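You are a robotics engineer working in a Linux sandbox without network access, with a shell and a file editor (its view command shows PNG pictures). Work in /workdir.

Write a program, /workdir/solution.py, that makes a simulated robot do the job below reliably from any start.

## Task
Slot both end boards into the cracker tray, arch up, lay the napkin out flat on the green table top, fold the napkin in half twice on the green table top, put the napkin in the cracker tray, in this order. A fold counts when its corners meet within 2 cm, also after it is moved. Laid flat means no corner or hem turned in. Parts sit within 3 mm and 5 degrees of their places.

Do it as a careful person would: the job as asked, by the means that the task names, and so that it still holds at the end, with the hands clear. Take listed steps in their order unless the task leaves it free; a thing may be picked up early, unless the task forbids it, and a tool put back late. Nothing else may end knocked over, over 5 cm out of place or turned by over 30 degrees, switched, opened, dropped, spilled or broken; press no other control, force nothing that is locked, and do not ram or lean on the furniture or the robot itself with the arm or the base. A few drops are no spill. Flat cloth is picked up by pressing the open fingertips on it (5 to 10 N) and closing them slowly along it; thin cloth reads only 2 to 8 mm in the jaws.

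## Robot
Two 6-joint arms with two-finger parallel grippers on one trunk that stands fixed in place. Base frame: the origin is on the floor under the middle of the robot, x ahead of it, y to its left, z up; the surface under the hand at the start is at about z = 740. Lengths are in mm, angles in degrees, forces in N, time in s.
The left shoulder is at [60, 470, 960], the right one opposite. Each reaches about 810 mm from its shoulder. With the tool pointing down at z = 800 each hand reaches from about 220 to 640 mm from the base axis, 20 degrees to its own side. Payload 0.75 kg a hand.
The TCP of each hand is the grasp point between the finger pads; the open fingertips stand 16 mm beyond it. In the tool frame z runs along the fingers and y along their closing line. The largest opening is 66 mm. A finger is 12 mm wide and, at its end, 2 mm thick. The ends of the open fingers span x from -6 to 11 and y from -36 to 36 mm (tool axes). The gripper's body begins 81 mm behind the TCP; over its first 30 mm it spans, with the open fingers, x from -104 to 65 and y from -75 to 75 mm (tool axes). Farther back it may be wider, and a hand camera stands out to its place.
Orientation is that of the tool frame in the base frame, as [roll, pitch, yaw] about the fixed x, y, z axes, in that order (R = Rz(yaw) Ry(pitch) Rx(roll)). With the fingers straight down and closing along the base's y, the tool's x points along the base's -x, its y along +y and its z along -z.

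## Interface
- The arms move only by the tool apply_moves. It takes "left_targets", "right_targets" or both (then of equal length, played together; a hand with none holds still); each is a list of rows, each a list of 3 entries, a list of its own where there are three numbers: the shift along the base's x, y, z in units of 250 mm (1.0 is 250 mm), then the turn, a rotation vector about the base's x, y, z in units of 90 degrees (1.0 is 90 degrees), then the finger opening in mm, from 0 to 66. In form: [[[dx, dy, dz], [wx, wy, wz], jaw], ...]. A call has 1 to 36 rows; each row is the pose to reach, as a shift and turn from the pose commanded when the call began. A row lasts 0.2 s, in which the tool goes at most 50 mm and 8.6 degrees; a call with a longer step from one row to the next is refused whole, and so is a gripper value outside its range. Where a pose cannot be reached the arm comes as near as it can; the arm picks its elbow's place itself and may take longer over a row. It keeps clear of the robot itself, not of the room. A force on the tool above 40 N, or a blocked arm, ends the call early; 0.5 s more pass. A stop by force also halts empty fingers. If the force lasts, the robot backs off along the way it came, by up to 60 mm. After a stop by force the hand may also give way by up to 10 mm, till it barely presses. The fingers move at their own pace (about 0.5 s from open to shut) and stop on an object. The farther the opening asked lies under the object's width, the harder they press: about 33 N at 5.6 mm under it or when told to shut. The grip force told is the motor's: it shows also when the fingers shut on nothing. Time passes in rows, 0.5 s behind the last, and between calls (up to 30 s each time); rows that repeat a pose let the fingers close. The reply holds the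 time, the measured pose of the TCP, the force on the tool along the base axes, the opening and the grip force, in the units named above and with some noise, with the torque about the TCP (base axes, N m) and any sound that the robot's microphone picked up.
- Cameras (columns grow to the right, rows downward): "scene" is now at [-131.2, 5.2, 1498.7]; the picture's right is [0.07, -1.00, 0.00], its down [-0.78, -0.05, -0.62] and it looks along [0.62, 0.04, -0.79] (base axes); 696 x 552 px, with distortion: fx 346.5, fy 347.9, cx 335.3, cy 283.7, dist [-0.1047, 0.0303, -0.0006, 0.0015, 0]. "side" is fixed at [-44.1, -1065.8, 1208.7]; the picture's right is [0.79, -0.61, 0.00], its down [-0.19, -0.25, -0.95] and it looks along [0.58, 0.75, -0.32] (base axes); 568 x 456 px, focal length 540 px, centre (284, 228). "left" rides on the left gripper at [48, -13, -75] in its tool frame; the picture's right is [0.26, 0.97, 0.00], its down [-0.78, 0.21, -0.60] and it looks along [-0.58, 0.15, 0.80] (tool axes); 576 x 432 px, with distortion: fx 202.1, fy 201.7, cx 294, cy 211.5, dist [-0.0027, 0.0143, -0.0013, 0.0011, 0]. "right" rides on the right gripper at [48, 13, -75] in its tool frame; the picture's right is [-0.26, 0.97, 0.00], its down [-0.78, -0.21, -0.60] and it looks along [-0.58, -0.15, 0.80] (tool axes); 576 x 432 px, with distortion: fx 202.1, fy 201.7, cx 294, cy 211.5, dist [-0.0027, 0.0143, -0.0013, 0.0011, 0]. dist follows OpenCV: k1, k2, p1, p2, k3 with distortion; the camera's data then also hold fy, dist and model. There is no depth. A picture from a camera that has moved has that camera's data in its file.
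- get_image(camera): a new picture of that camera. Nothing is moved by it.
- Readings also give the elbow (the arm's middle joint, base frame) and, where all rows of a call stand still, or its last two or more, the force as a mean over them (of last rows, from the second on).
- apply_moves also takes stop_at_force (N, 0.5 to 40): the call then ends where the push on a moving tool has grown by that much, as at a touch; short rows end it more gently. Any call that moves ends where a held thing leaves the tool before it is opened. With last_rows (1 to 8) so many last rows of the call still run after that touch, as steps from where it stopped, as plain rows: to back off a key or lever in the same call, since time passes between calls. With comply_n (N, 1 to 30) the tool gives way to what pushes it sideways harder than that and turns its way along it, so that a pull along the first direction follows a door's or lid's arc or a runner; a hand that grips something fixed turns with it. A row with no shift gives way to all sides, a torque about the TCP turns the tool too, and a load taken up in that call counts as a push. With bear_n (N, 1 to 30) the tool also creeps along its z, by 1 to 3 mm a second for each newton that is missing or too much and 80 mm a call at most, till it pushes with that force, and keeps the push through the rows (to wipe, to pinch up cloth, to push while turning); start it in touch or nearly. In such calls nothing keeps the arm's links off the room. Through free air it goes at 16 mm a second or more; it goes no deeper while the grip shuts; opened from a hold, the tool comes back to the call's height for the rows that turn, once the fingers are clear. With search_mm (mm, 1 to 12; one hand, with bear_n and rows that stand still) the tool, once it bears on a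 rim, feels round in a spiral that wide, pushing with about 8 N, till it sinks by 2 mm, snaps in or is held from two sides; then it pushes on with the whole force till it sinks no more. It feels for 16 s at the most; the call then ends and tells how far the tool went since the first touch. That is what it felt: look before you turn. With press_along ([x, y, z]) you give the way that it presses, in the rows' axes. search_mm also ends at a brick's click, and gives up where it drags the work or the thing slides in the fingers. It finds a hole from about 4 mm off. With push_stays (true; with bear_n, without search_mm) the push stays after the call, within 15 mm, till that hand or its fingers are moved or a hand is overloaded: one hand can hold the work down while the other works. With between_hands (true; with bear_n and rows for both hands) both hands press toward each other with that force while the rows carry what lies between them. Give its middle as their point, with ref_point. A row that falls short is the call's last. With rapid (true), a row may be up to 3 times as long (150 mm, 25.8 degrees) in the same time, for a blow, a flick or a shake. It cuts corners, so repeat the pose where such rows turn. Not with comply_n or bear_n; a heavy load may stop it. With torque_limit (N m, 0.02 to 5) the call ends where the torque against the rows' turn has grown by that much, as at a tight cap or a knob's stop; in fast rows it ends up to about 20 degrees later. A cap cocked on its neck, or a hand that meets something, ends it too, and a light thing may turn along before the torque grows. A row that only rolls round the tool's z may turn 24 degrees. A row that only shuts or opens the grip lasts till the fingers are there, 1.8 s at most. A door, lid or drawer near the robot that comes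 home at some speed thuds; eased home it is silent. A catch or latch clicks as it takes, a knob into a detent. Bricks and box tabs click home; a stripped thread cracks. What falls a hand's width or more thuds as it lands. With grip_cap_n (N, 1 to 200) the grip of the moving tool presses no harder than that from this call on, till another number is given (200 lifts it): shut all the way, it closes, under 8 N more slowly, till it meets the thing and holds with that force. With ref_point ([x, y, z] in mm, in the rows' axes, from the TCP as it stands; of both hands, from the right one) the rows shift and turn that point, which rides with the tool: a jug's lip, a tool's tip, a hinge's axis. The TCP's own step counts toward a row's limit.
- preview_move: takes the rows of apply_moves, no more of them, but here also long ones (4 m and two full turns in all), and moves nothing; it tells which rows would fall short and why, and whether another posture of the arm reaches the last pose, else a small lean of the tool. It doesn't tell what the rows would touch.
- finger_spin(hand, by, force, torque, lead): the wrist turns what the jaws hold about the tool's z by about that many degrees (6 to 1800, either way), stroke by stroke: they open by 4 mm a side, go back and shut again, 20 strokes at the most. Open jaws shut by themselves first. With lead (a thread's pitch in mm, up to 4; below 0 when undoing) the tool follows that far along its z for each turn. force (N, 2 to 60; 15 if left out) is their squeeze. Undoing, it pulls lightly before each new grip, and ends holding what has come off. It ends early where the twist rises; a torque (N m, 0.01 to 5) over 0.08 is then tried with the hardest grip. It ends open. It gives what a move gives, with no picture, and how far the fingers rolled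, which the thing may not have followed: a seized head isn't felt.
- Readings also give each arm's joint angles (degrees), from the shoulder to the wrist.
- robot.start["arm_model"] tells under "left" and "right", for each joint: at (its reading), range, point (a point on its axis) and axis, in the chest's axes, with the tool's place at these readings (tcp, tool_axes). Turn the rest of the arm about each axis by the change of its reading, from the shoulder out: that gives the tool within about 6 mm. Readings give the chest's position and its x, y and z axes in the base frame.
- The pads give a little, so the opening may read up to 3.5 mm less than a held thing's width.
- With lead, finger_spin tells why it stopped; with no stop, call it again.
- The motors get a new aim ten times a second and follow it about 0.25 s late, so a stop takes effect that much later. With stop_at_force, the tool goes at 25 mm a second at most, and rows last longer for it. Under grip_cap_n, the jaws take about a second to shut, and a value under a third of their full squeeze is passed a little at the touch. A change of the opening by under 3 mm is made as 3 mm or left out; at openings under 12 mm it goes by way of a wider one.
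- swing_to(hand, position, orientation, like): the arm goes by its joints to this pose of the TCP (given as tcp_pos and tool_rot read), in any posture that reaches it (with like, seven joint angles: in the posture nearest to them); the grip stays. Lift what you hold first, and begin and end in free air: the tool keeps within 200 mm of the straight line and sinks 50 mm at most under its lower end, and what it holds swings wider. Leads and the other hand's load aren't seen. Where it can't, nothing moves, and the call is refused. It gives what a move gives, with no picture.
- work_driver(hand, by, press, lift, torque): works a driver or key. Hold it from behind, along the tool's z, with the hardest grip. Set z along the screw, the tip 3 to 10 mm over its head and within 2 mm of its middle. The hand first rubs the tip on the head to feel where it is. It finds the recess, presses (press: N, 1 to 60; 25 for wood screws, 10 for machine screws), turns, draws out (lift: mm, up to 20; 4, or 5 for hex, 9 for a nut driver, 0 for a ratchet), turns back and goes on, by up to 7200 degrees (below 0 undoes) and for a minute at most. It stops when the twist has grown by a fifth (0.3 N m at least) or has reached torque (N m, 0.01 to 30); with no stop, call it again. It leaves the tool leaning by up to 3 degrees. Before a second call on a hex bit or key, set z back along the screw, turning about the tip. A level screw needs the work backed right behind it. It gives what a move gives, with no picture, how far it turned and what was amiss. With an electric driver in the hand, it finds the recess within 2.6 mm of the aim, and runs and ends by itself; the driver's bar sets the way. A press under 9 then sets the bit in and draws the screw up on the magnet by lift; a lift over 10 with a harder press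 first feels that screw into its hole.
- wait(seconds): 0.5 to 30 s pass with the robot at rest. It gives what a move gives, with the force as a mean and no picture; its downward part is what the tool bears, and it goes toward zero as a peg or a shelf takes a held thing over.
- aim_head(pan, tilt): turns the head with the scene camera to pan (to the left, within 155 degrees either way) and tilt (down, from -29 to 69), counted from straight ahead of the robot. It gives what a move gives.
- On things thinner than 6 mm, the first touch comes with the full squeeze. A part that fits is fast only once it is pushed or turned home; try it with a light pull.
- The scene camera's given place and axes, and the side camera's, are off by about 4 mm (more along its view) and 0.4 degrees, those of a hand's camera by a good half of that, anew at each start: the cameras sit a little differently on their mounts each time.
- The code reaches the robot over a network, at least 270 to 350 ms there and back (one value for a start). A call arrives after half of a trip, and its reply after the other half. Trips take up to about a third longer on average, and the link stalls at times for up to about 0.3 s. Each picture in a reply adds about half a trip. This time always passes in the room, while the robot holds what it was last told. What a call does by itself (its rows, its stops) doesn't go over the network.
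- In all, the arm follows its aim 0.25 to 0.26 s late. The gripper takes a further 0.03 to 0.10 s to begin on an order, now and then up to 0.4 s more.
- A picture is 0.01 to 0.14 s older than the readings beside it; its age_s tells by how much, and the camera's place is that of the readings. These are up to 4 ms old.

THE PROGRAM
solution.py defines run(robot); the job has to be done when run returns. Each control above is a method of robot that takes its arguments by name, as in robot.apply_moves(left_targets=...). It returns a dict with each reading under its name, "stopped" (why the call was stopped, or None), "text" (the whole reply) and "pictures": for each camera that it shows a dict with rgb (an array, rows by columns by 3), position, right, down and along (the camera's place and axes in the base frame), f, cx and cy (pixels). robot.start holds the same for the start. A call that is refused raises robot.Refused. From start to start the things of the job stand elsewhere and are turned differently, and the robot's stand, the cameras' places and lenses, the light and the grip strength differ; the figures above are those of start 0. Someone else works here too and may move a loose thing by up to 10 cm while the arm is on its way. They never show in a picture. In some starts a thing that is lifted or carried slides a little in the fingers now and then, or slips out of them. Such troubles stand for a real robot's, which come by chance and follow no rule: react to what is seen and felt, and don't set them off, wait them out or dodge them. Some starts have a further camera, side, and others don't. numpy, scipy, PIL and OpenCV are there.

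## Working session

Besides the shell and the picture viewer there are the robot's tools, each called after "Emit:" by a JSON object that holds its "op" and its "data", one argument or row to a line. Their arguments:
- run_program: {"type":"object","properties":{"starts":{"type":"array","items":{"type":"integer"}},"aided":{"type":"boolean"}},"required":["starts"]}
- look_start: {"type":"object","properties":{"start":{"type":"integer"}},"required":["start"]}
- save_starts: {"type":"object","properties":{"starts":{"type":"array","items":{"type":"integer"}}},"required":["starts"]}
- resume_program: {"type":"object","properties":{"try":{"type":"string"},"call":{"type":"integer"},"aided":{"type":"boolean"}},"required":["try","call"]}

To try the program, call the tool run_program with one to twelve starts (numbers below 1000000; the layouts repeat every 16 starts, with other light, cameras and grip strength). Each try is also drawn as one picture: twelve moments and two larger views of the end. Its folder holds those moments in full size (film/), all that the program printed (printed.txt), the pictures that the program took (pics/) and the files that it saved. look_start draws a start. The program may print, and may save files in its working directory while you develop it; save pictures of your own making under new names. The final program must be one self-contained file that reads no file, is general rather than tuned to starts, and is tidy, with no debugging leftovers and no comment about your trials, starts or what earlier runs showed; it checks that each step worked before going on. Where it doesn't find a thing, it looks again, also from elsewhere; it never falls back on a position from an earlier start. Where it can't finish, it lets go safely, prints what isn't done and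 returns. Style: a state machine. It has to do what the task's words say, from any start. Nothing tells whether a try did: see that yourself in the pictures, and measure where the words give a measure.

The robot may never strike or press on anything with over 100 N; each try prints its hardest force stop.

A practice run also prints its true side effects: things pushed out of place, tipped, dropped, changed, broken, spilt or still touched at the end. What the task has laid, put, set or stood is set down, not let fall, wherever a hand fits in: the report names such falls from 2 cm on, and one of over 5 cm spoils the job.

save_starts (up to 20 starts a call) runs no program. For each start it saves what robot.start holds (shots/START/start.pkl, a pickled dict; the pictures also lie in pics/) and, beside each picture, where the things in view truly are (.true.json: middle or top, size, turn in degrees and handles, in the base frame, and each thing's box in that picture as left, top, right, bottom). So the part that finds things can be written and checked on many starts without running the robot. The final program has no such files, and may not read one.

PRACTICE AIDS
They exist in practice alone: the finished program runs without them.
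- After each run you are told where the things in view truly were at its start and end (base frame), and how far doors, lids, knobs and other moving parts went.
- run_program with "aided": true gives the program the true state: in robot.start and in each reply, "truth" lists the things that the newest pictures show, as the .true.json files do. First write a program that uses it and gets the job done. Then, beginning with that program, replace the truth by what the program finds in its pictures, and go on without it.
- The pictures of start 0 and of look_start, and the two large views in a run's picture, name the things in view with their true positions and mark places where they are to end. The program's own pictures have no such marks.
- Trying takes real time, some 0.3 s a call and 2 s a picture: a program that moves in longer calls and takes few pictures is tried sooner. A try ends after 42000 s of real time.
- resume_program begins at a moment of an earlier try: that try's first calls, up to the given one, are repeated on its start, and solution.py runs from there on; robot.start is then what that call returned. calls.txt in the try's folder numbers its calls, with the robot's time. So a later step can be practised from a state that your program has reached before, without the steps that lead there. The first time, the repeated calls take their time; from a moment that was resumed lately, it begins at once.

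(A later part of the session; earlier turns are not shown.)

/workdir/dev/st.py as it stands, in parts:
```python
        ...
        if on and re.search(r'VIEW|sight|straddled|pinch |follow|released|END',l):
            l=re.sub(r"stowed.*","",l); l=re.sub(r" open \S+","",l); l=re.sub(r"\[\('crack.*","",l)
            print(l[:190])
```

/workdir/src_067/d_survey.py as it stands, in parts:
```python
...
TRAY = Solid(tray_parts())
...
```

View /workdir/v/a.png

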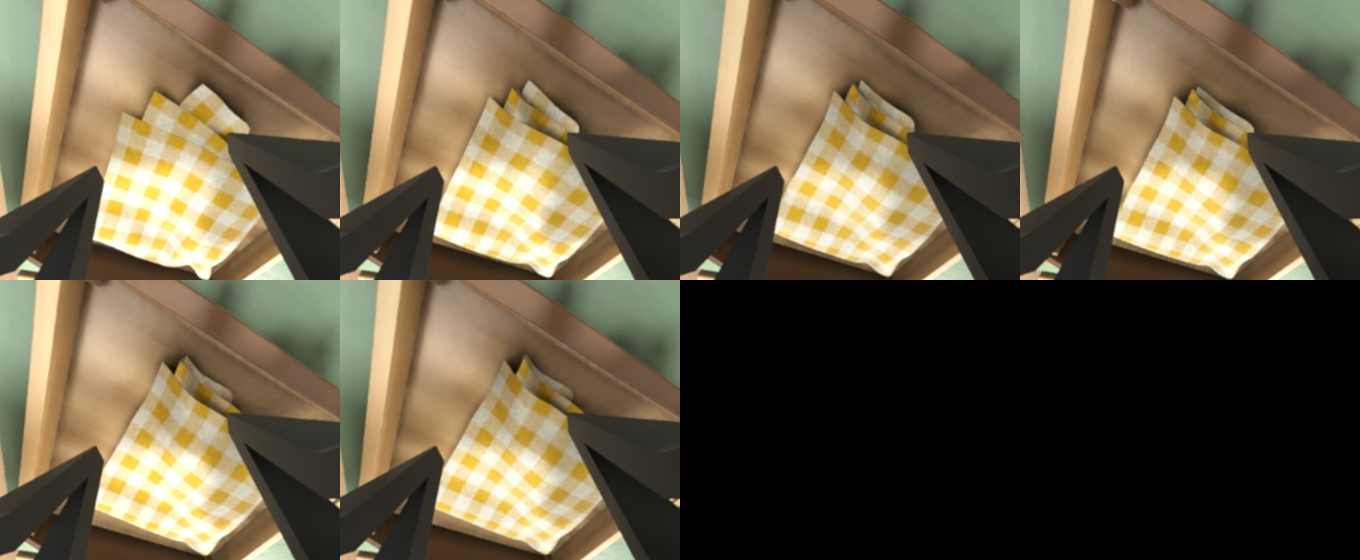

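```bash
cd /workdir
for s in 70 65 74; do echo "--- $s"; grep -E "=====|cloth \[|SETBACK|VIEW" runs/067_start$s/dev.txt | grep -v "===== spread" | sed -E 's/\[[0-9]+ (t[0-9]+) r[0-9]+\]/\1/; s/stowed.*//; s/ +cloth \[\[.*\]\] / /; s/VIEW.*top/top/; s/ d \[.*//' | tr '\n' ' ' | sed -E 's/t[0-9]+ (top|len)/\1/g; s/(t[0-9]+ =====)/\n\1/g' | tail -n +7 | cut -c1-170; done; grep -h -E "twist |twisted" runs/067_start*/dev.txt | cut -c1-130 | head -40
```

```text
--- 70
t120 ===== drag top 49 open 0.47 len [172. 369. 231. 347.] blunt [28. 73. 96. 61.] rag [68. 73. 49. 37.] area 0.45 skew 12 flaws 17.4 
t142 ===== hang t172 SETBACK in stretch the napkin slipped from the fingers t172 SETBACK in hang the napkin slipped from the fingers 
t172 ===== set_down top 55 open 0.20 len [202. 125. 214. 117.] blunt [16. 23.  3. 29.] rag [16. 14. 22. 20.] area 0.19 skew 32 flaws 22.9 
t192 ===== peel top 63 open 0.19 len [158. 187. 129. 145.] blunt [18.  2.  3. 22.] rag [15.  7. 14. 38.] area 0.19 skew -47 flaws 21.7 
t224 ===== drag top 63 open 0.19 len [153. 215. 145. 124.] blunt [14. 14.  0. 26.] rag [33.  6. 12. 38.] area 0.18 skew -57 flaws 22.2 
t247 ===== hang 
t247 ===== drag top 54 open 0.20 len [165. 146. 135.  58.] blunt [ 1.  1.  1. 25.] rag [71.  9. 12. 49.] area 0.19 skew -52 flaws 28.8 
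t267 ===== drag top 56 open 0.21 len [162.  92. 137.   3.] blunt [27.  7.  5. 25.] rag [139.  66.  14.  62.] area 0.20 skew -24 flaws 34.3 
t287 ===== hang 
t287 ===== drag top 55 open 0.22 len [178. 188. 150.  85.] blunt [ 1.  0.  8. 19.] rag [42. 57. 11. 33.] area 0.21 skew -62 flaws 26.1 
t308 ===== drag top 56 open 0.23 len [172. 240. 148. 128.] blunt [ 1. 11.  3. 18.] rag [35. 67. 11. 62.] area 0.21 skew -49 flaws 21.8 
t328 ===== hang top 50 open 0.48 len [282. 287. 248. 142.] blunt [ 3.  7.  1. 28.] rag [38. 51. 12. 85.] area 0.48 skew -91 flaws 20.4 
t384 ===== hang top 35 open 0.85 len [284. 328. 341. 340.] blunt [ 1. 18. 16.  8.] rag [35. 12.  6.  5.] area 0.88 skew -23 flaws 6.2 
t440 ===== shove 
t458 ===== draw_back top 21 open 0.75 len [236. 333. 208. 349.] blunt [13.  3.  1.  1.] rag [10.  2.  7.  3.] area 0.65 skew 7 flaws 13.8 top 6 open 0.98 len [346. 347. 3
t484 ===== turn top 23 open 0.85 len [340. 279. 344. 345.] blunt [ 9. 16.  7.  4.] rag [ 5. 26.  5.  5.] area 0.88 skew 58 flaws 6.7 
t510 ===== shove 
t528 ===== draw_back top 9 open 0.81 len [253. 338. 248. 338.] blunt [1. 1. 5. 1.] rag [1. 7. 2. 1.] area 0.73 skew 14 flaws 9.8 top 6 open 0.98 len [342. 342. 345. 344.]
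t553 ===== turn top 34 open 0.91 len [315. 312. 353. 352.] blunt [ 6. 18.  5.  7.] rag [10. 11.  3.  3.] area 0.95 skew 13 flaws 3.4 
t580 ===== shove 
t597 ===== draw_back top 10 open 0.79 len [260. 336. 216. 343.] blunt [2. 7. 2. 1.] rag [ 2.  4. 15.  0.] area 0.70 skew 4 flaws 13.0 top 10 open 0.98 len [346. 343. 346.
t622 ===== turn top 29 open 0.80 len [341. 239. 350. 358.] blunt [18. 10. 10.  3.] rag [ 7. 47.  5.  6.] area 0.82 skew 100 flaws 10.7 
--- 65
t154 ===== drag top 55 open 0.43 len [247. 268. 233. 242.] blunt [81.  5.  9.  2.] rag [44.  5. 48. 60.] area 0.44 skew -3 flaws 14.8 
t173 ===== hang top 41 open 0.47 len [191. 277. 238. 288.] blunt [35. 33.  3. 14.] rag [48. 26. 31. 42.] area 0.47 skew -28 flaws 15.5 
t230 ===== hang top 28 open 0.77 len [290. 342. 242. 336.] blunt [1. 4. 5. 3.] rag [ 4.  4. 33.  6.] area 0.78 skew 36 flaws 10.4 
t289 ===== hang top 38 open 0.63 len [221. 335. 231. 330.] blunt [14.  9.  9. 20.] rag [26. 10. 13. 18.] area 0.63 skew 45 flaws 12.5 
t312 ===== hang top 21 open 0.82 len [292. 344. 281. 342.] blunt [ 9.  6. 25.  2.] rag [ 4. 10. 15.  9.] area 0.84 skew -2 flaws 6.5 
t367 ===== shove 
t384 ===== draw_back top 7 open 0.75 len [269. 346. 261. 343.] blunt [ 2.  5. 18. 12.] rag [ 2.  4. 13. 10.] area 0.78 skew -4 flaws 8.5 top 16 open 0.98 len [345. 350. 3
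t410 ===== turn 
t410 ===== hang top 20 open 0.89 len [339. 348. 329. 337.] blunt [ 7.  7. 30.  3.] rag [ 4. 19. 19. 27.] area 0.93 skew -10 flaws 4.3 
t470 ===== shove 
t486 ===== draw_back top 12 open 0.82 len [297. 349. 304. 340.] blunt [ 1.  6. 21.  9.] rag [ 2.  9.  6. 21.] area 0.89 skew -14 flaws 4.9 top 17 open 0.96 len [332. 350.
t513 ===== turn 
t513 ===== hang top 18 open 0.91 len [341. 352. 328. 340.] blunt [ 7. 12. 21.  1.] rag [ 4. 18. 14. 22.] area 0.95 skew -27 flaws 3.0 
t575 ===== shove 
t593 ===== draw_back top 13 open 0.84 len [296. 349. 309. 345.] blunt [ 8.  4. 19.  8.] rag [3. 6. 6. 3.] area 0.90 skew -14 flaws 5.0 top 15 open 0.99 len [333. 350. 351
t619 ===== turn 
t619 ===== hang top 19 open 0.91 len [344. 349. 337. 337.] blunt [ 4.  7. 32.  3.] rag [ 5. 21. 19. 23.] area 0.95 skew -14 flaws 4.5 
--- 74
t115 ===== drag top 43 open 0.54 len [311. 292. 278. 216.] blunt [74.  6.  9.  9.] rag [48.  6. 46. 89.] area 0.54 skew -26 flaws 13.0 
t135 ===== hang top 20 open 0.91 len [329. 323. 349. 341.] blunt [ 1. 33.  3.  1.] rag [26. 23.  2.  2.] area 0.95 skew 13 flaws 4.7 
t187 ===== turn top 22 open 0.84 len [353. 285. 343. 334.] blunt [60.  2.  2.  1.] rag [33. 18.  3. 42.] area 0.87 skew 32 flaws 6.1 
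t213 ===== hang top 35 open 0.84 len [343. 285. 343. 334.] blunt [ 8. 39.  6.  6.] rag [29. 29.  4.  9.] area 0.87 skew 0 flaws 6.1 
t237 ===== turn top 27 open 0.76 len [363. 236. 337. 333.] blunt [69.  2.  9.  2.] rag [35. 41.  5. 42.] area 0.78 skew 57 flaws 11.0 
t263 ===== hang top 18 open 0.94 len [324. 343. 344. 341.] blunt [1. 2. 2. 2.] rag [14. 22.  2.  2.] area 0.99 skew 3 flaws 2.2 
t317 ===== turn top 29 open 0.78 len [368. 222. 352. 338.] blunt [34.  5.  7.  2.] rag [10. 59.  3. 19.] area 0.81 skew 88 flaws 12.4 
t341 ===== hang top 26 open 0.90 len [314. 333. 329. 340.] blunt [ 6.  3.  3. 19.] rag [ 7.  6. 16. 20.] area 0.92 skew -2 flaws 3.2 
t394 ===== shove 
t413 ===== draw_back top 8 open 0.75 len [228. 342. 221. 341.] blunt [2. 2. 4. 1.] rag [1. 2. 1. 1.] area 0.66 skew 11 flaws 12.5 top 8 open 1.00 len [352. 344. 344. 344.
t439 ===== fold 
t487 ===== check_fold top 37 open 0.27 len [197. 188. 175. 161.] blunt [ 9. 30.  1.  6.] rag [14. 16.  5.  9.] area 0.27 skew -10 flaws 19.0 top 37 open 0.27 len [196. 18
t493 ===== peel top 44 open 0.31 len [180. 311. 164. 278.] blunt [67. 10. 70. 46.] rag [39. 43. 39. 47.] area 0.31 skew 13 flaws 18.2 
t522 ===== drag top 44 open 0.31 len [180. 305. 162. 286.] blunt [68.  9. 62. 51.] rag [41. 41. 35. 47.] area 0.31 skew -5 flaws 18.4 
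t541 ===== hang top 44 open 0.38 len [179. 288. 178. 294.] blunt [19. 91.  9. 11.] rag [58. 64.  9. 30.] area 0.37 skew -6 flaws 16.8 
t597 ===== hang t618 SETBACK in follow the napkin slipped from the fingers t618 SETBACK in take the napkin slipped from the fingers t618 SETBACK in hang the napkin slippe
t618 ===== set_down top 41 open 0.37 len [179. 278. 177. 295.] blunt [17. 88.  7. 10.] rag [53. 66. 10. 25.] area 0.36 skew 5 flaws 16.9 
[139 t331 r2100] twist l [379.  14.] yaw 90 lean 0 l [379.   8.] yaw -131 lean 0
[146 t350 r2320] twisted (452,81,1) (421,97,2) (437,87,2) (435,90,2) top 20 open 0.27 d [ 4 16 16 19 19 35]
[148 t356 r2345] twist r [371.  -1.] yaw 135 lean 0 r [377.  -7.] yaw 176 lean 0
[155 t372 r2477] twisted (389,112,1) (353,106,2) (374,109,2) (370,110,2) top 20 open 0.27 d [ 4 15 17 19 21 37]
[150 t358 r2418] twist l [373.  18.] yaw 45 lean 0 l [373.  12.] yaw -173 lean 0
[157 t378 r2626] twisted (428,105,1) (436,89,1) (445,91,3) (358,36,2) top 35 open 0.26 d [  9  18  22  94  98 103]
[159 t384 r2641] twist l [369.  12.] yaw 180 lean 0 l [369.   6.] yaw -141 lean 0
[166 t400 r2736] twisted (380,115,1) (392,103,1) (399,109,3) (347,20,2) top 20 open 0.25 d [  9  17  20  94 101 103]
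[217 t544 r3802] twist l [379.  39.] yaw 30 lean 0 l [379.  39.] yaw 170 lean 0
[224 t564 r4004] twisted (424,150,1) (409,144,17) (441,140,9) (409,151,5) top 28 open 0.27 d [14 16 21 23 33 34]
[226 t569 r4020] twist l [376.  46.] yaw 30 lean 0 l [376.  46.] yaw 62 lean 0
[233 t586 r4160] twisted (388,159,1) (375,148,17) (408,155,9) (374,154,5) top 29 open 0.28 d [13 15 22 23 34 35]
[158 t405 r2753] twist l [423.  47.] yaw 60 lean 0 l [423.  47.] yaw -172 lean 0
[165 t424 r2961] twisted (496,119,2) (490,126,5) (497,124,1) (493,127,2) top 14 open 0.26 d [ 4  5  5  8  9 10]
[167 t430 r2981] twist l [411.  48.] yaw 30 lean 0 l [411.  48.] yaw 76 lean 0
[174 t448 r3131] twisted (426,156,2) (415,157,5) (424,161,1) (419,160,2) top 14 open 0.26 d [ 5  5  6  8 11 11]
[146 t355 r2502] twist l [424.  14.] yaw 90 lean 0 l [424.   8.] yaw -129 lean 0
[153 t375 r2699] twisted (489,110,4) (462,115,2) (480,110,1) (482,112,2) top 19 open 0.27 d [ 3  8  9 19 20 28]
[134 t333 r2280] twist l [381.  16.] yaw 60 lean 0 l [381.  16.] yaw -164 lean 0
[141 t353 r2463] twisted (422,129,1) (394,131,2) (406,128,1) (403,132,2) top 25 open 0.27 d [ 5  9 12 16 19 28]
[146 t348 r2337] twist l [408.  38.] yaw 30 lean 0 l [408.  44.] yaw 170 lean 0
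[153 t368 r2521] twisted (475,139,2) (445,153,1) (458,154,1) (477,140,1) top 21 open 0.27 d [ 2 13 23 24 33 35]
[155 t374 r2543] twist l [395.  49.] yaw 75 lean 0 l [395.  49.] yaw 33 lean 0
[162 t390 r2649] twisted (510,93,2) (488,122,1) (500,118,1) (512,97,1) top 21 open 0.28 d [ 5 13 24 27 35 36]
[179 t448 r2795] twist l [369.  24.] yaw 30 lean 0 l [375.  24.] yaw 164 lean 0
[186 t469 r2998] twisted (437,130,2) (442,112,2) (434,134,5) (428,126,1) top 26 open 0.26 d [ 6 10 11 19 20 24]
[188 t474 r3018] twist l [375.  28.] yaw 30 lean 0 l [375.  22.] yaw 56 lean 0
[195 t491 r3149] twisted (391,142,2) (403,128,2) (388,144,5) (385,135,1) top 27 open 0.26 d [ 5  9 10 18 19 22]
[142 t354 r2243] twist l [367. 128.] yaw 45 lean 0 l [367. 128.] yaw 165 lean 0
[149 t374 r2434] twisted (411,225,4) (425,226,1) (423,228,1) (411,224,3) top 17 open 0.26 d [ 1  3 13 13 14 14]
```

```bash
cd /workdir; for f in runs/06[157]_start*/dev.txt; do grep -A1 -E "VIEW.*open (0.9[7-9]|1.00)" $f | grep -v "^--" | paste - - | sed -E "s/^\[([0-9]+) t[0-9]+ r[0-9]+\] VIEW/${f:5:3}_${f:14:2}@\1/; s/stowed.*\]\] / /; s/ \(.*\) top/ top/" | cut -c1-190; done | tail -45; sed -n '/^def resting_place/,/^def plan_draw_back/p' src/h_plans.py; sed -n '/    def call/,/    def look/p' src/c_robot.py | head -70
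```

```text
065_51@156 top 6 open 1.00 d [341 342 345 346 481 491]  len [349. 343. 348. 345.] blunt [5. 2. 1. 6.] rag [2. 6. 2. 6.] area 1.04 skew 8 flaws 0.8
065_52@105 top 8 open 0.98 d [338 342 343 343 479 487]  len [343. 341. 351. 339.] blunt [2. 4. 2. 3.] rag [4. 4. 4. 3.] area 1.02 skew 8 flaws 0.7
065_52@129 top 7 open 1.00 d [342 342 346 347 485 489]  len [348. 346. 347. 342.] blunt [4. 2. 2. 3.] rag [1. 4. 2. 5.] area 1.03 skew -5 flaws 0.5
065_53@115 top 5 open 0.99 d [341 342 344 346 479 491]  len [349. 341. 347. 343.] blunt [4. 3. 2. 2.] rag [2. 2. 2. 2.] area 1.03 skew 14 flaws 1.0
065_57@114 top 14 open 0.99 d [308 334 344 346 460 482]  len [339. 341. 345. 339.] blunt [22.  1.  3.  3.] rag [18.  4.  1. 10.] area 1.00 skew 5 flaws 3.1
065_57@138 top 7 open 1.00 d [339 342 345 348 486 486]  len [346. 342. 344. 344.] blunt [2. 3. 2. 7.] rag [1. 4. 2. 4.] area 1.02 skew -8 flaws 1.1
065_57@154 top 6 open 1.00 d [339 342 345 346 485 486]  len [346. 342. 345. 343.] blunt [2. 2. 2. 7.] rag [1. 3. 2. 4.] area 1.02 skew -8 flaws 1.0
065_57@170 top 9 open 0.99 d [332 344 345 346 483 484]  len [343. 347. 339. 337.] blunt [1. 2. 8. 3.] rag [2. 3. 3. 7.] area 1.01 skew 7 flaws 1.2
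065_57@186 top 5 open 0.99 d [342 345 347 348 488 489]  len [346. 341. 345. 345.] blunt [3. 1. 2. 3.] rag [1. 3. 1. 3.] area 1.03 skew 2 flaws 0.5
065_58@133 top 8 open 1.00 d [339 340 344 346 484 484]  len [348. 347. 345. 341.] blunt [4. 3. 4. 3.] rag [37. 24.  2. 23.] area 1.04 skew 4 flaws 3.7
065_58@149 top 10 open 0.99 d [341 343 343 344 484 485]  len [346. 344. 347. 345.] blunt [4. 2. 3. 3.] rag [2. 4. 2. 3.] area 1.03 skew 5 flaws 0.5
065_62@109 top 13 open 0.98 d [327 332 333 337 452 487]  len [336. 344. 350. 342.] blunt [ 9. 11.  6. 15.] rag [8. 5. 4. 5.] area 1.01 skew 21 flaws 2.1
065_62@125 top 13 open 1.00 d [329 333 341 348 467 488]  len [349. 348. 347. 338.] blunt [ 9.  3.  4. 14.] rag [2. 2. 4. 6.] area 1.03 skew 11 flaws 2.0
065_62@141 top 13 open 0.99 d [331 334 343 345 467 489]  len [348. 345. 348. 342.] blunt [ 9.  2.  3. 14.] rag [1. 3. 3. 6.] area 1.03 skew 12 flaws 2.1
065_62@157 top 13 open 0.98 d [329 332 335 342 461 486]  len [345. 345. 343. 339.] blunt [3. 4. 8. 4.] rag [2. 3. 2. 5.] area 1.02 skew -12 flaws 1.1
065_62@165 top 14 open 0.98 d [314 330 343 346 461 481]  len [348. 347. 349. 327.] blunt [ 9.  4.  4. 14.] rag [ 2.  2.  2. 12.] area 1.01 skew 12 flaws 2.0
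065_62@181 top 14 open 0.99 d [330 331 344 345 465 489]  len [347. 346. 348. 342.] blunt [ 7.  3.  3. 16.] rag [1. 2. 4. 5.] area 1.03 skew 11 flaws 2.3
065_62@197 top 14 open 1.00 d [332 333 341 345 466 489]  len [346. 343. 350. 345.] blunt [ 7.  2.  3. 16.] rag [1. 3. 4. 4.] area 1.03 skew 12 flaws 2.3
065_62@213 top 14 open 0.99 d [331 333 336 341 460 488]  len [347. 340. 348. 347.] blunt [10.  5.  3. 16.] rag [3. 5. 6. 5.] area 1.02 skew 15 flaws 2.3
065_62@229 top 14 open 1.00 d [331 333 341 344 465 489]  len [349. 343. 348. 346.] blunt [10.  4.  2. 15.] rag [2. 4. 5. 5.] area 1.03 skew 12 flaws 2.2
065_62@245 top 14 open 1.00 d [331 333 342 344 465 489]  len [348. 344. 347. 345.] blunt [ 7.  3.  3. 16.] rag [2. 4. 5. 5.] area 1.03 skew 10 flaws 2.3
065_62@261 top 13 open 0.98 d [329 336 341 344 463 491]  len [345. 344. 344. 343.] blunt [4. 4. 8. 2.] rag [4. 2. 2. 4.] area 1.02 skew -11 flaws 1.1
065_62@285 top 13 open 1.00 d [331 336 344 347 468 491]  len [349. 345. 348. 345.] blunt [ 3.  4.  3. 15.] rag [1. 3. 3. 3.] area 1.04 skew 7 flaws 2.2
065_62@301 top 13 open 0.99 d [333 335 343 349 469 492]  len [349. 345. 349. 345.] blunt [ 4.  4.  3. 15.] rag [1. 3. 4. 3.] area 1.04 skew 8 flaws 2.1
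065_62@319 top 13 open 0.97 d [331 333 336 345 463 488]  len [339. 345. 350. 343.] blunt [ 6.  4.  3. 16.] rag [2. 1. 3. 5.] area 1.02 skew 8 flaws 2.2
065_62@335 top 13 open 0.99 d [329 336 344 346 470 487]  len [348. 346. 347. 342.] blunt [ 4.  4.  2. 16.] rag [1. 2. 3. 5.] area 1.03 skew 0 flaws 2.3
065_62@351 top 13 open 0.98 d [330 337 342 346 470 488]  len [348. 343. 347. 345.] blunt [ 5.  2.  2. 16.] rag [1. 4. 3. 5.] area 1.03 skew 2 flaws 2.3
065_62@367 top 13 open 1.00 d [331 335 339 344 465 489]  len [344. 347. 346. 339.] blunt [2. 4. 9. 2.] rag [2. 5. 2. 3.] area 1.02 skew -7 flaws 1.2
067_64@122 top 7 open 0.99 d [341 342 345 346 483 489]  len [347. 342. 349. 341.] blunt [6. 1. 1. 3.] rag [2. 4. 3. 8.] area 1.03 skew 12 flaws 0.9
067_65@156 top 16 open 0.98 d [328 334 342 342 468 484]  len [345. 350. 345. 344.] blunt [2. 7. 8. 4.] rag [3. 6. 2. 4.] area 1.03 skew -6 flaws 1.2
067_65@220 top 15 open 0.99 d [318 324 326 347 441 487]  len [333. 350. 351. 347.] blunt [ 0.  6. 18.  6.] rag [8. 4. 5. 2.] area 1.02 skew -17 flaws 2.5
067_66@133 top 7 open 1.00 d [341 343 344 345 482 490]  len [345. 345. 347. 339.] blunt [2. 2. 1. 6.] rag [1. 3. 1. 6.] area 1.02 skew -13 flaws 1.0
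067_67@200 top 13 open 0.99 d [331 331 338 342 470 479]  len [346. 341. 345. 340.] blunt [10.  1.  6. 10.] rag [2. 3. 2. 5.] area 1.02 skew 12 flaws 1.0
067_68@141 top 6 open 0.99 d [337 340 344 344 482 483]  len [344. 346. 346. 339.] blunt [3. 6. 0. 5.] rag [3. 2. 5. 4.] area 1.02 skew -5 flaws 0.9
067_70@190 top 6 open 0.98 d [336 342 344 345 479 487]  len [346. 347. 343. 340.] blunt [5. 5. 1. 2.] rag [ 3. 11.  2.  3.] area 1.02 skew -7 flaws 1.1
067_70@214 top 6 open 0.98 d [338 342 343 346 479 489]  len [342. 342. 345. 344.] blunt [5. 1. 3. 2.] rag [ 2. 10.  3.  6.] area 1.02 skew 21 flaws 1.5
067_70@238 top 10 open 0.98 d [339 343 346 346 482 489]  len [346. 343. 346. 348.] blunt [3. 2. 3. 4.] rag [ 1. 10.  2.  2.] area 1.03 skew -5 flaws 1.0
067_71@129 top 8 open 0.99 d [339 343 343 346 484 486]  len [346. 345. 348. 341.] blunt [6. 3. 4. 3.] rag [2. 4. 2. 8.] area 1.02 skew 6 flaws 0.8
067_74@173 top 8 open 1.00 d [341 342 342 345 480 489]  len [352. 344. 344. 344.] blunt [6. 2. 0. 2.] rag [1. 5. 2. 4.] area 1.03 skew 13 flaws 0.9
067_76@117 top 5 open 1.00 d [341 342 344 347 484 488]  len [346. 345. 343. 340.] blunt [6. 2. 0. 1.] rag [2. 2. 2. 4.] area 1.02 skew 7 flaws 0.6
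067_77@129 top 5 open 1.00 d [343 345 347 348 488 489]  len [349. 344. 344. 345.] blunt [3. 2. 1. 4.] rag [1. 4. 1. 3.] area 1.03 skew -3 flaws 0.4
067_78@122 top 13 open 0.97 d [336 337 341 341 472 487]  len [349. 341. 338. 340.] blunt [17.  4. 20.  0.] rag [ 3. 12.  8. 11.] area 1.00 skew 26 flaws 2.9
067_78@146 top 7 open 0.99 d [341 342 344 344 479 491]  len [348. 344. 342. 343.] blunt [5. 3. 1. 5.] rag [3. 3. 1. 3.] area 1.02 skew -15 flaws 1.0
067_78@162 top 6 open 0.99 d [342 343 344 346 481 492]  len [347. 343. 344. 346.] blunt [4. 2. 1. 5.] rag [3. 3. 1. 3.] area 1.03 skew -13 flaws 0.9
067_79@125 top 6 open 0.99 d [341 343 345 345 486 486]  len [347. 345. 350. 344.] blunt [5. 3. 1. 4.] rag [2. 3. 2. 4.] area 1.04 skew 3 flaws 0.5
def resting_place(table, arms, home):
    """The corners of the best place for the open napkin: all on the free table, and handy for folding."""
    places = []
    for dx, dy, yaw in itertools.product(range(-8, 41, 8), range(-48, 49, 12), (0, -6, 6)):
        corners = home + [dx, dy, 0] + (SIDE / 2 + 3) * np.array([[-1, -1, 0], [1, -1, 0], [1, 1, 0], [-1, 1, 0]]) @ rot_z(yaw).T
        near, over = table.crowding(np.linspace(corners, np.roll(corners, -1, axis=0), 12).reshape(-1, 3), 14, table.near + 26)
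        reach = max(math.dist(corners[:2, :2].mean(axis=0), SHOULDER["right"][:2]) - 560, 0)
        places.append((near / 3 + (over / 9) ** 2 + reach / 15 + (dx / 40) ** 2 + (dy / 50) ** 2 + abs(yaw) / 5, corners))
    places = [(cost, fold_grasp(table, arms, (corners[[0, 2]] + corners[[1, 3]]) / 2 + [8, 0, 0]), corners)
              for cost, corners in sorted(places, key=lambda place: place[0])[:20]]
    return min(places, key=lambda place: place[0] + (0.3 * place[1][0] if place[1] else 10))[2]


def pair_strokes(table, arms, courses, spin=0.0):
    """Paths for the left and the right fingertips through a series of pairs of points; or None."""
    choice = best_together({arm: table.strokes(arm, courses[:, k], spin) for k, arm in enumerate(arms)}, STROKE_GAP)
    return choice and choice[1]


def plan_turn(table, cloth, arms, end, spin):
    """Strokes that turn the napkin counter-clockwise by this angle while its middle goes to this place; or None."""
    start, across = cloth.middle, heading(90 - spin / 2)

    def courses(points, bulge):
        return np.array([start + part * (end - start) + np.multiply(bulge, math.sin(math.pi * part))
                         + (points - start) @ rot_z(part * spin).T for part in np.linspace(0, 1, 7)])

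    options = []
    for bulge in itertools.product(range(-80, 21, 20), range(-20, 101, 20), [0]):
        near, over = table.crowding(courses(cloth.outline[::4], bulge)[1:-1].reshape(-1, 3), 10, table.near)
        options.append((near + (over / 45) ** 2 + np.linalg.norm(bulge) / 50, bulge))
    extent = np.percentile((cloth.points - start) @ across, [100, 0])
    for (cost, bulge), part in itertools.product(sorted(options)[:8], (0.8, 0.68, 0.56, 0.44)):
        grips = [cloth.spot(start + part * reach * across, 0, 0, 16) for reach in extent]
        strokes = cost < 22 and all(grip is not None for grip in grips) and pair_strokes(table, arms, courses(grips, bulge), spin)
        if strokes:
            return strokes
    return None


def plan_swivel(table, cloth, arms, home, a, b):
    """Strokes that bring this edge of the napkin to where both hands can take it, toward the robot if that is the nearer way."""
    facing = bearing(np.cross(b - a, UP))
    spin = -facing if abs(facing) < 55 else wrap(180 - facing)
    for part in (0.8, 0.55):
        x, y, _ = min(home + (np.array([a, b]) - cloth.middle) @ rot_z(part * spin).T - SHOULDER["right"], key=lambda end: end[1])
        beyond = x - math.sqrt(max(565 ** 2 - max(y - 120, 0) ** 2, 400 ** 2))
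        strokes = plan_turn(table, cloth, arms, home - [np.clip(beyond, 0, 110), 0, 0], part * spin)
        if strokes:
            return strokes
    return None


def plan_shove(table, cloth, arms, rest):
    """Strokes that stretch the napkin sideways and push it toward the robot until its near part hangs over the edge; or None."""
    far = table.edge + SIDE - np.clip(2 * cloth.tuck + 30, 80, 110)
    sides = np.array([unit(cloth.corners[3] - cloth.corners[2]), unit(cloth.corners[0] - cloth.corners[1])])
    for back, inset in itertools.product((0, 25, 50), (42, 60)):
        x = max(NEAREST_TOUCH + 4, table.edge + 22, table.near + 8) + back
        starts = cloth.corners[[2, 1]] + (far - x) * sides + np.outer([inset, -inset], cloth.normals[RIGHT_HEM])
        ends = [[x, rest[:, 1].mean() + side * (SIDE / 2 + 5 - inset), TABLE_Z] for side in (1, -1)]
        strokes = pair_strokes(table, arms, np.linspace(starts, ends, 3))
        if strokes:
            return strokes
    return None


def plan_draw_back(table, cloth, arms, rest):
    def call(self, control, **arguments):
        try:
            reply = getattr(self.robot, control)(**arguments)
        except self.robot.Refused as refusal:
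            raise Setback(f"{control} was refused: {refusal}") from None
        if "left_tcp_pos" in reply:
            self.left.read(reply)
            self.right.read(reply)
        return reply

    def look(self, arm=None, shift=1.0, twist=0.4):
```

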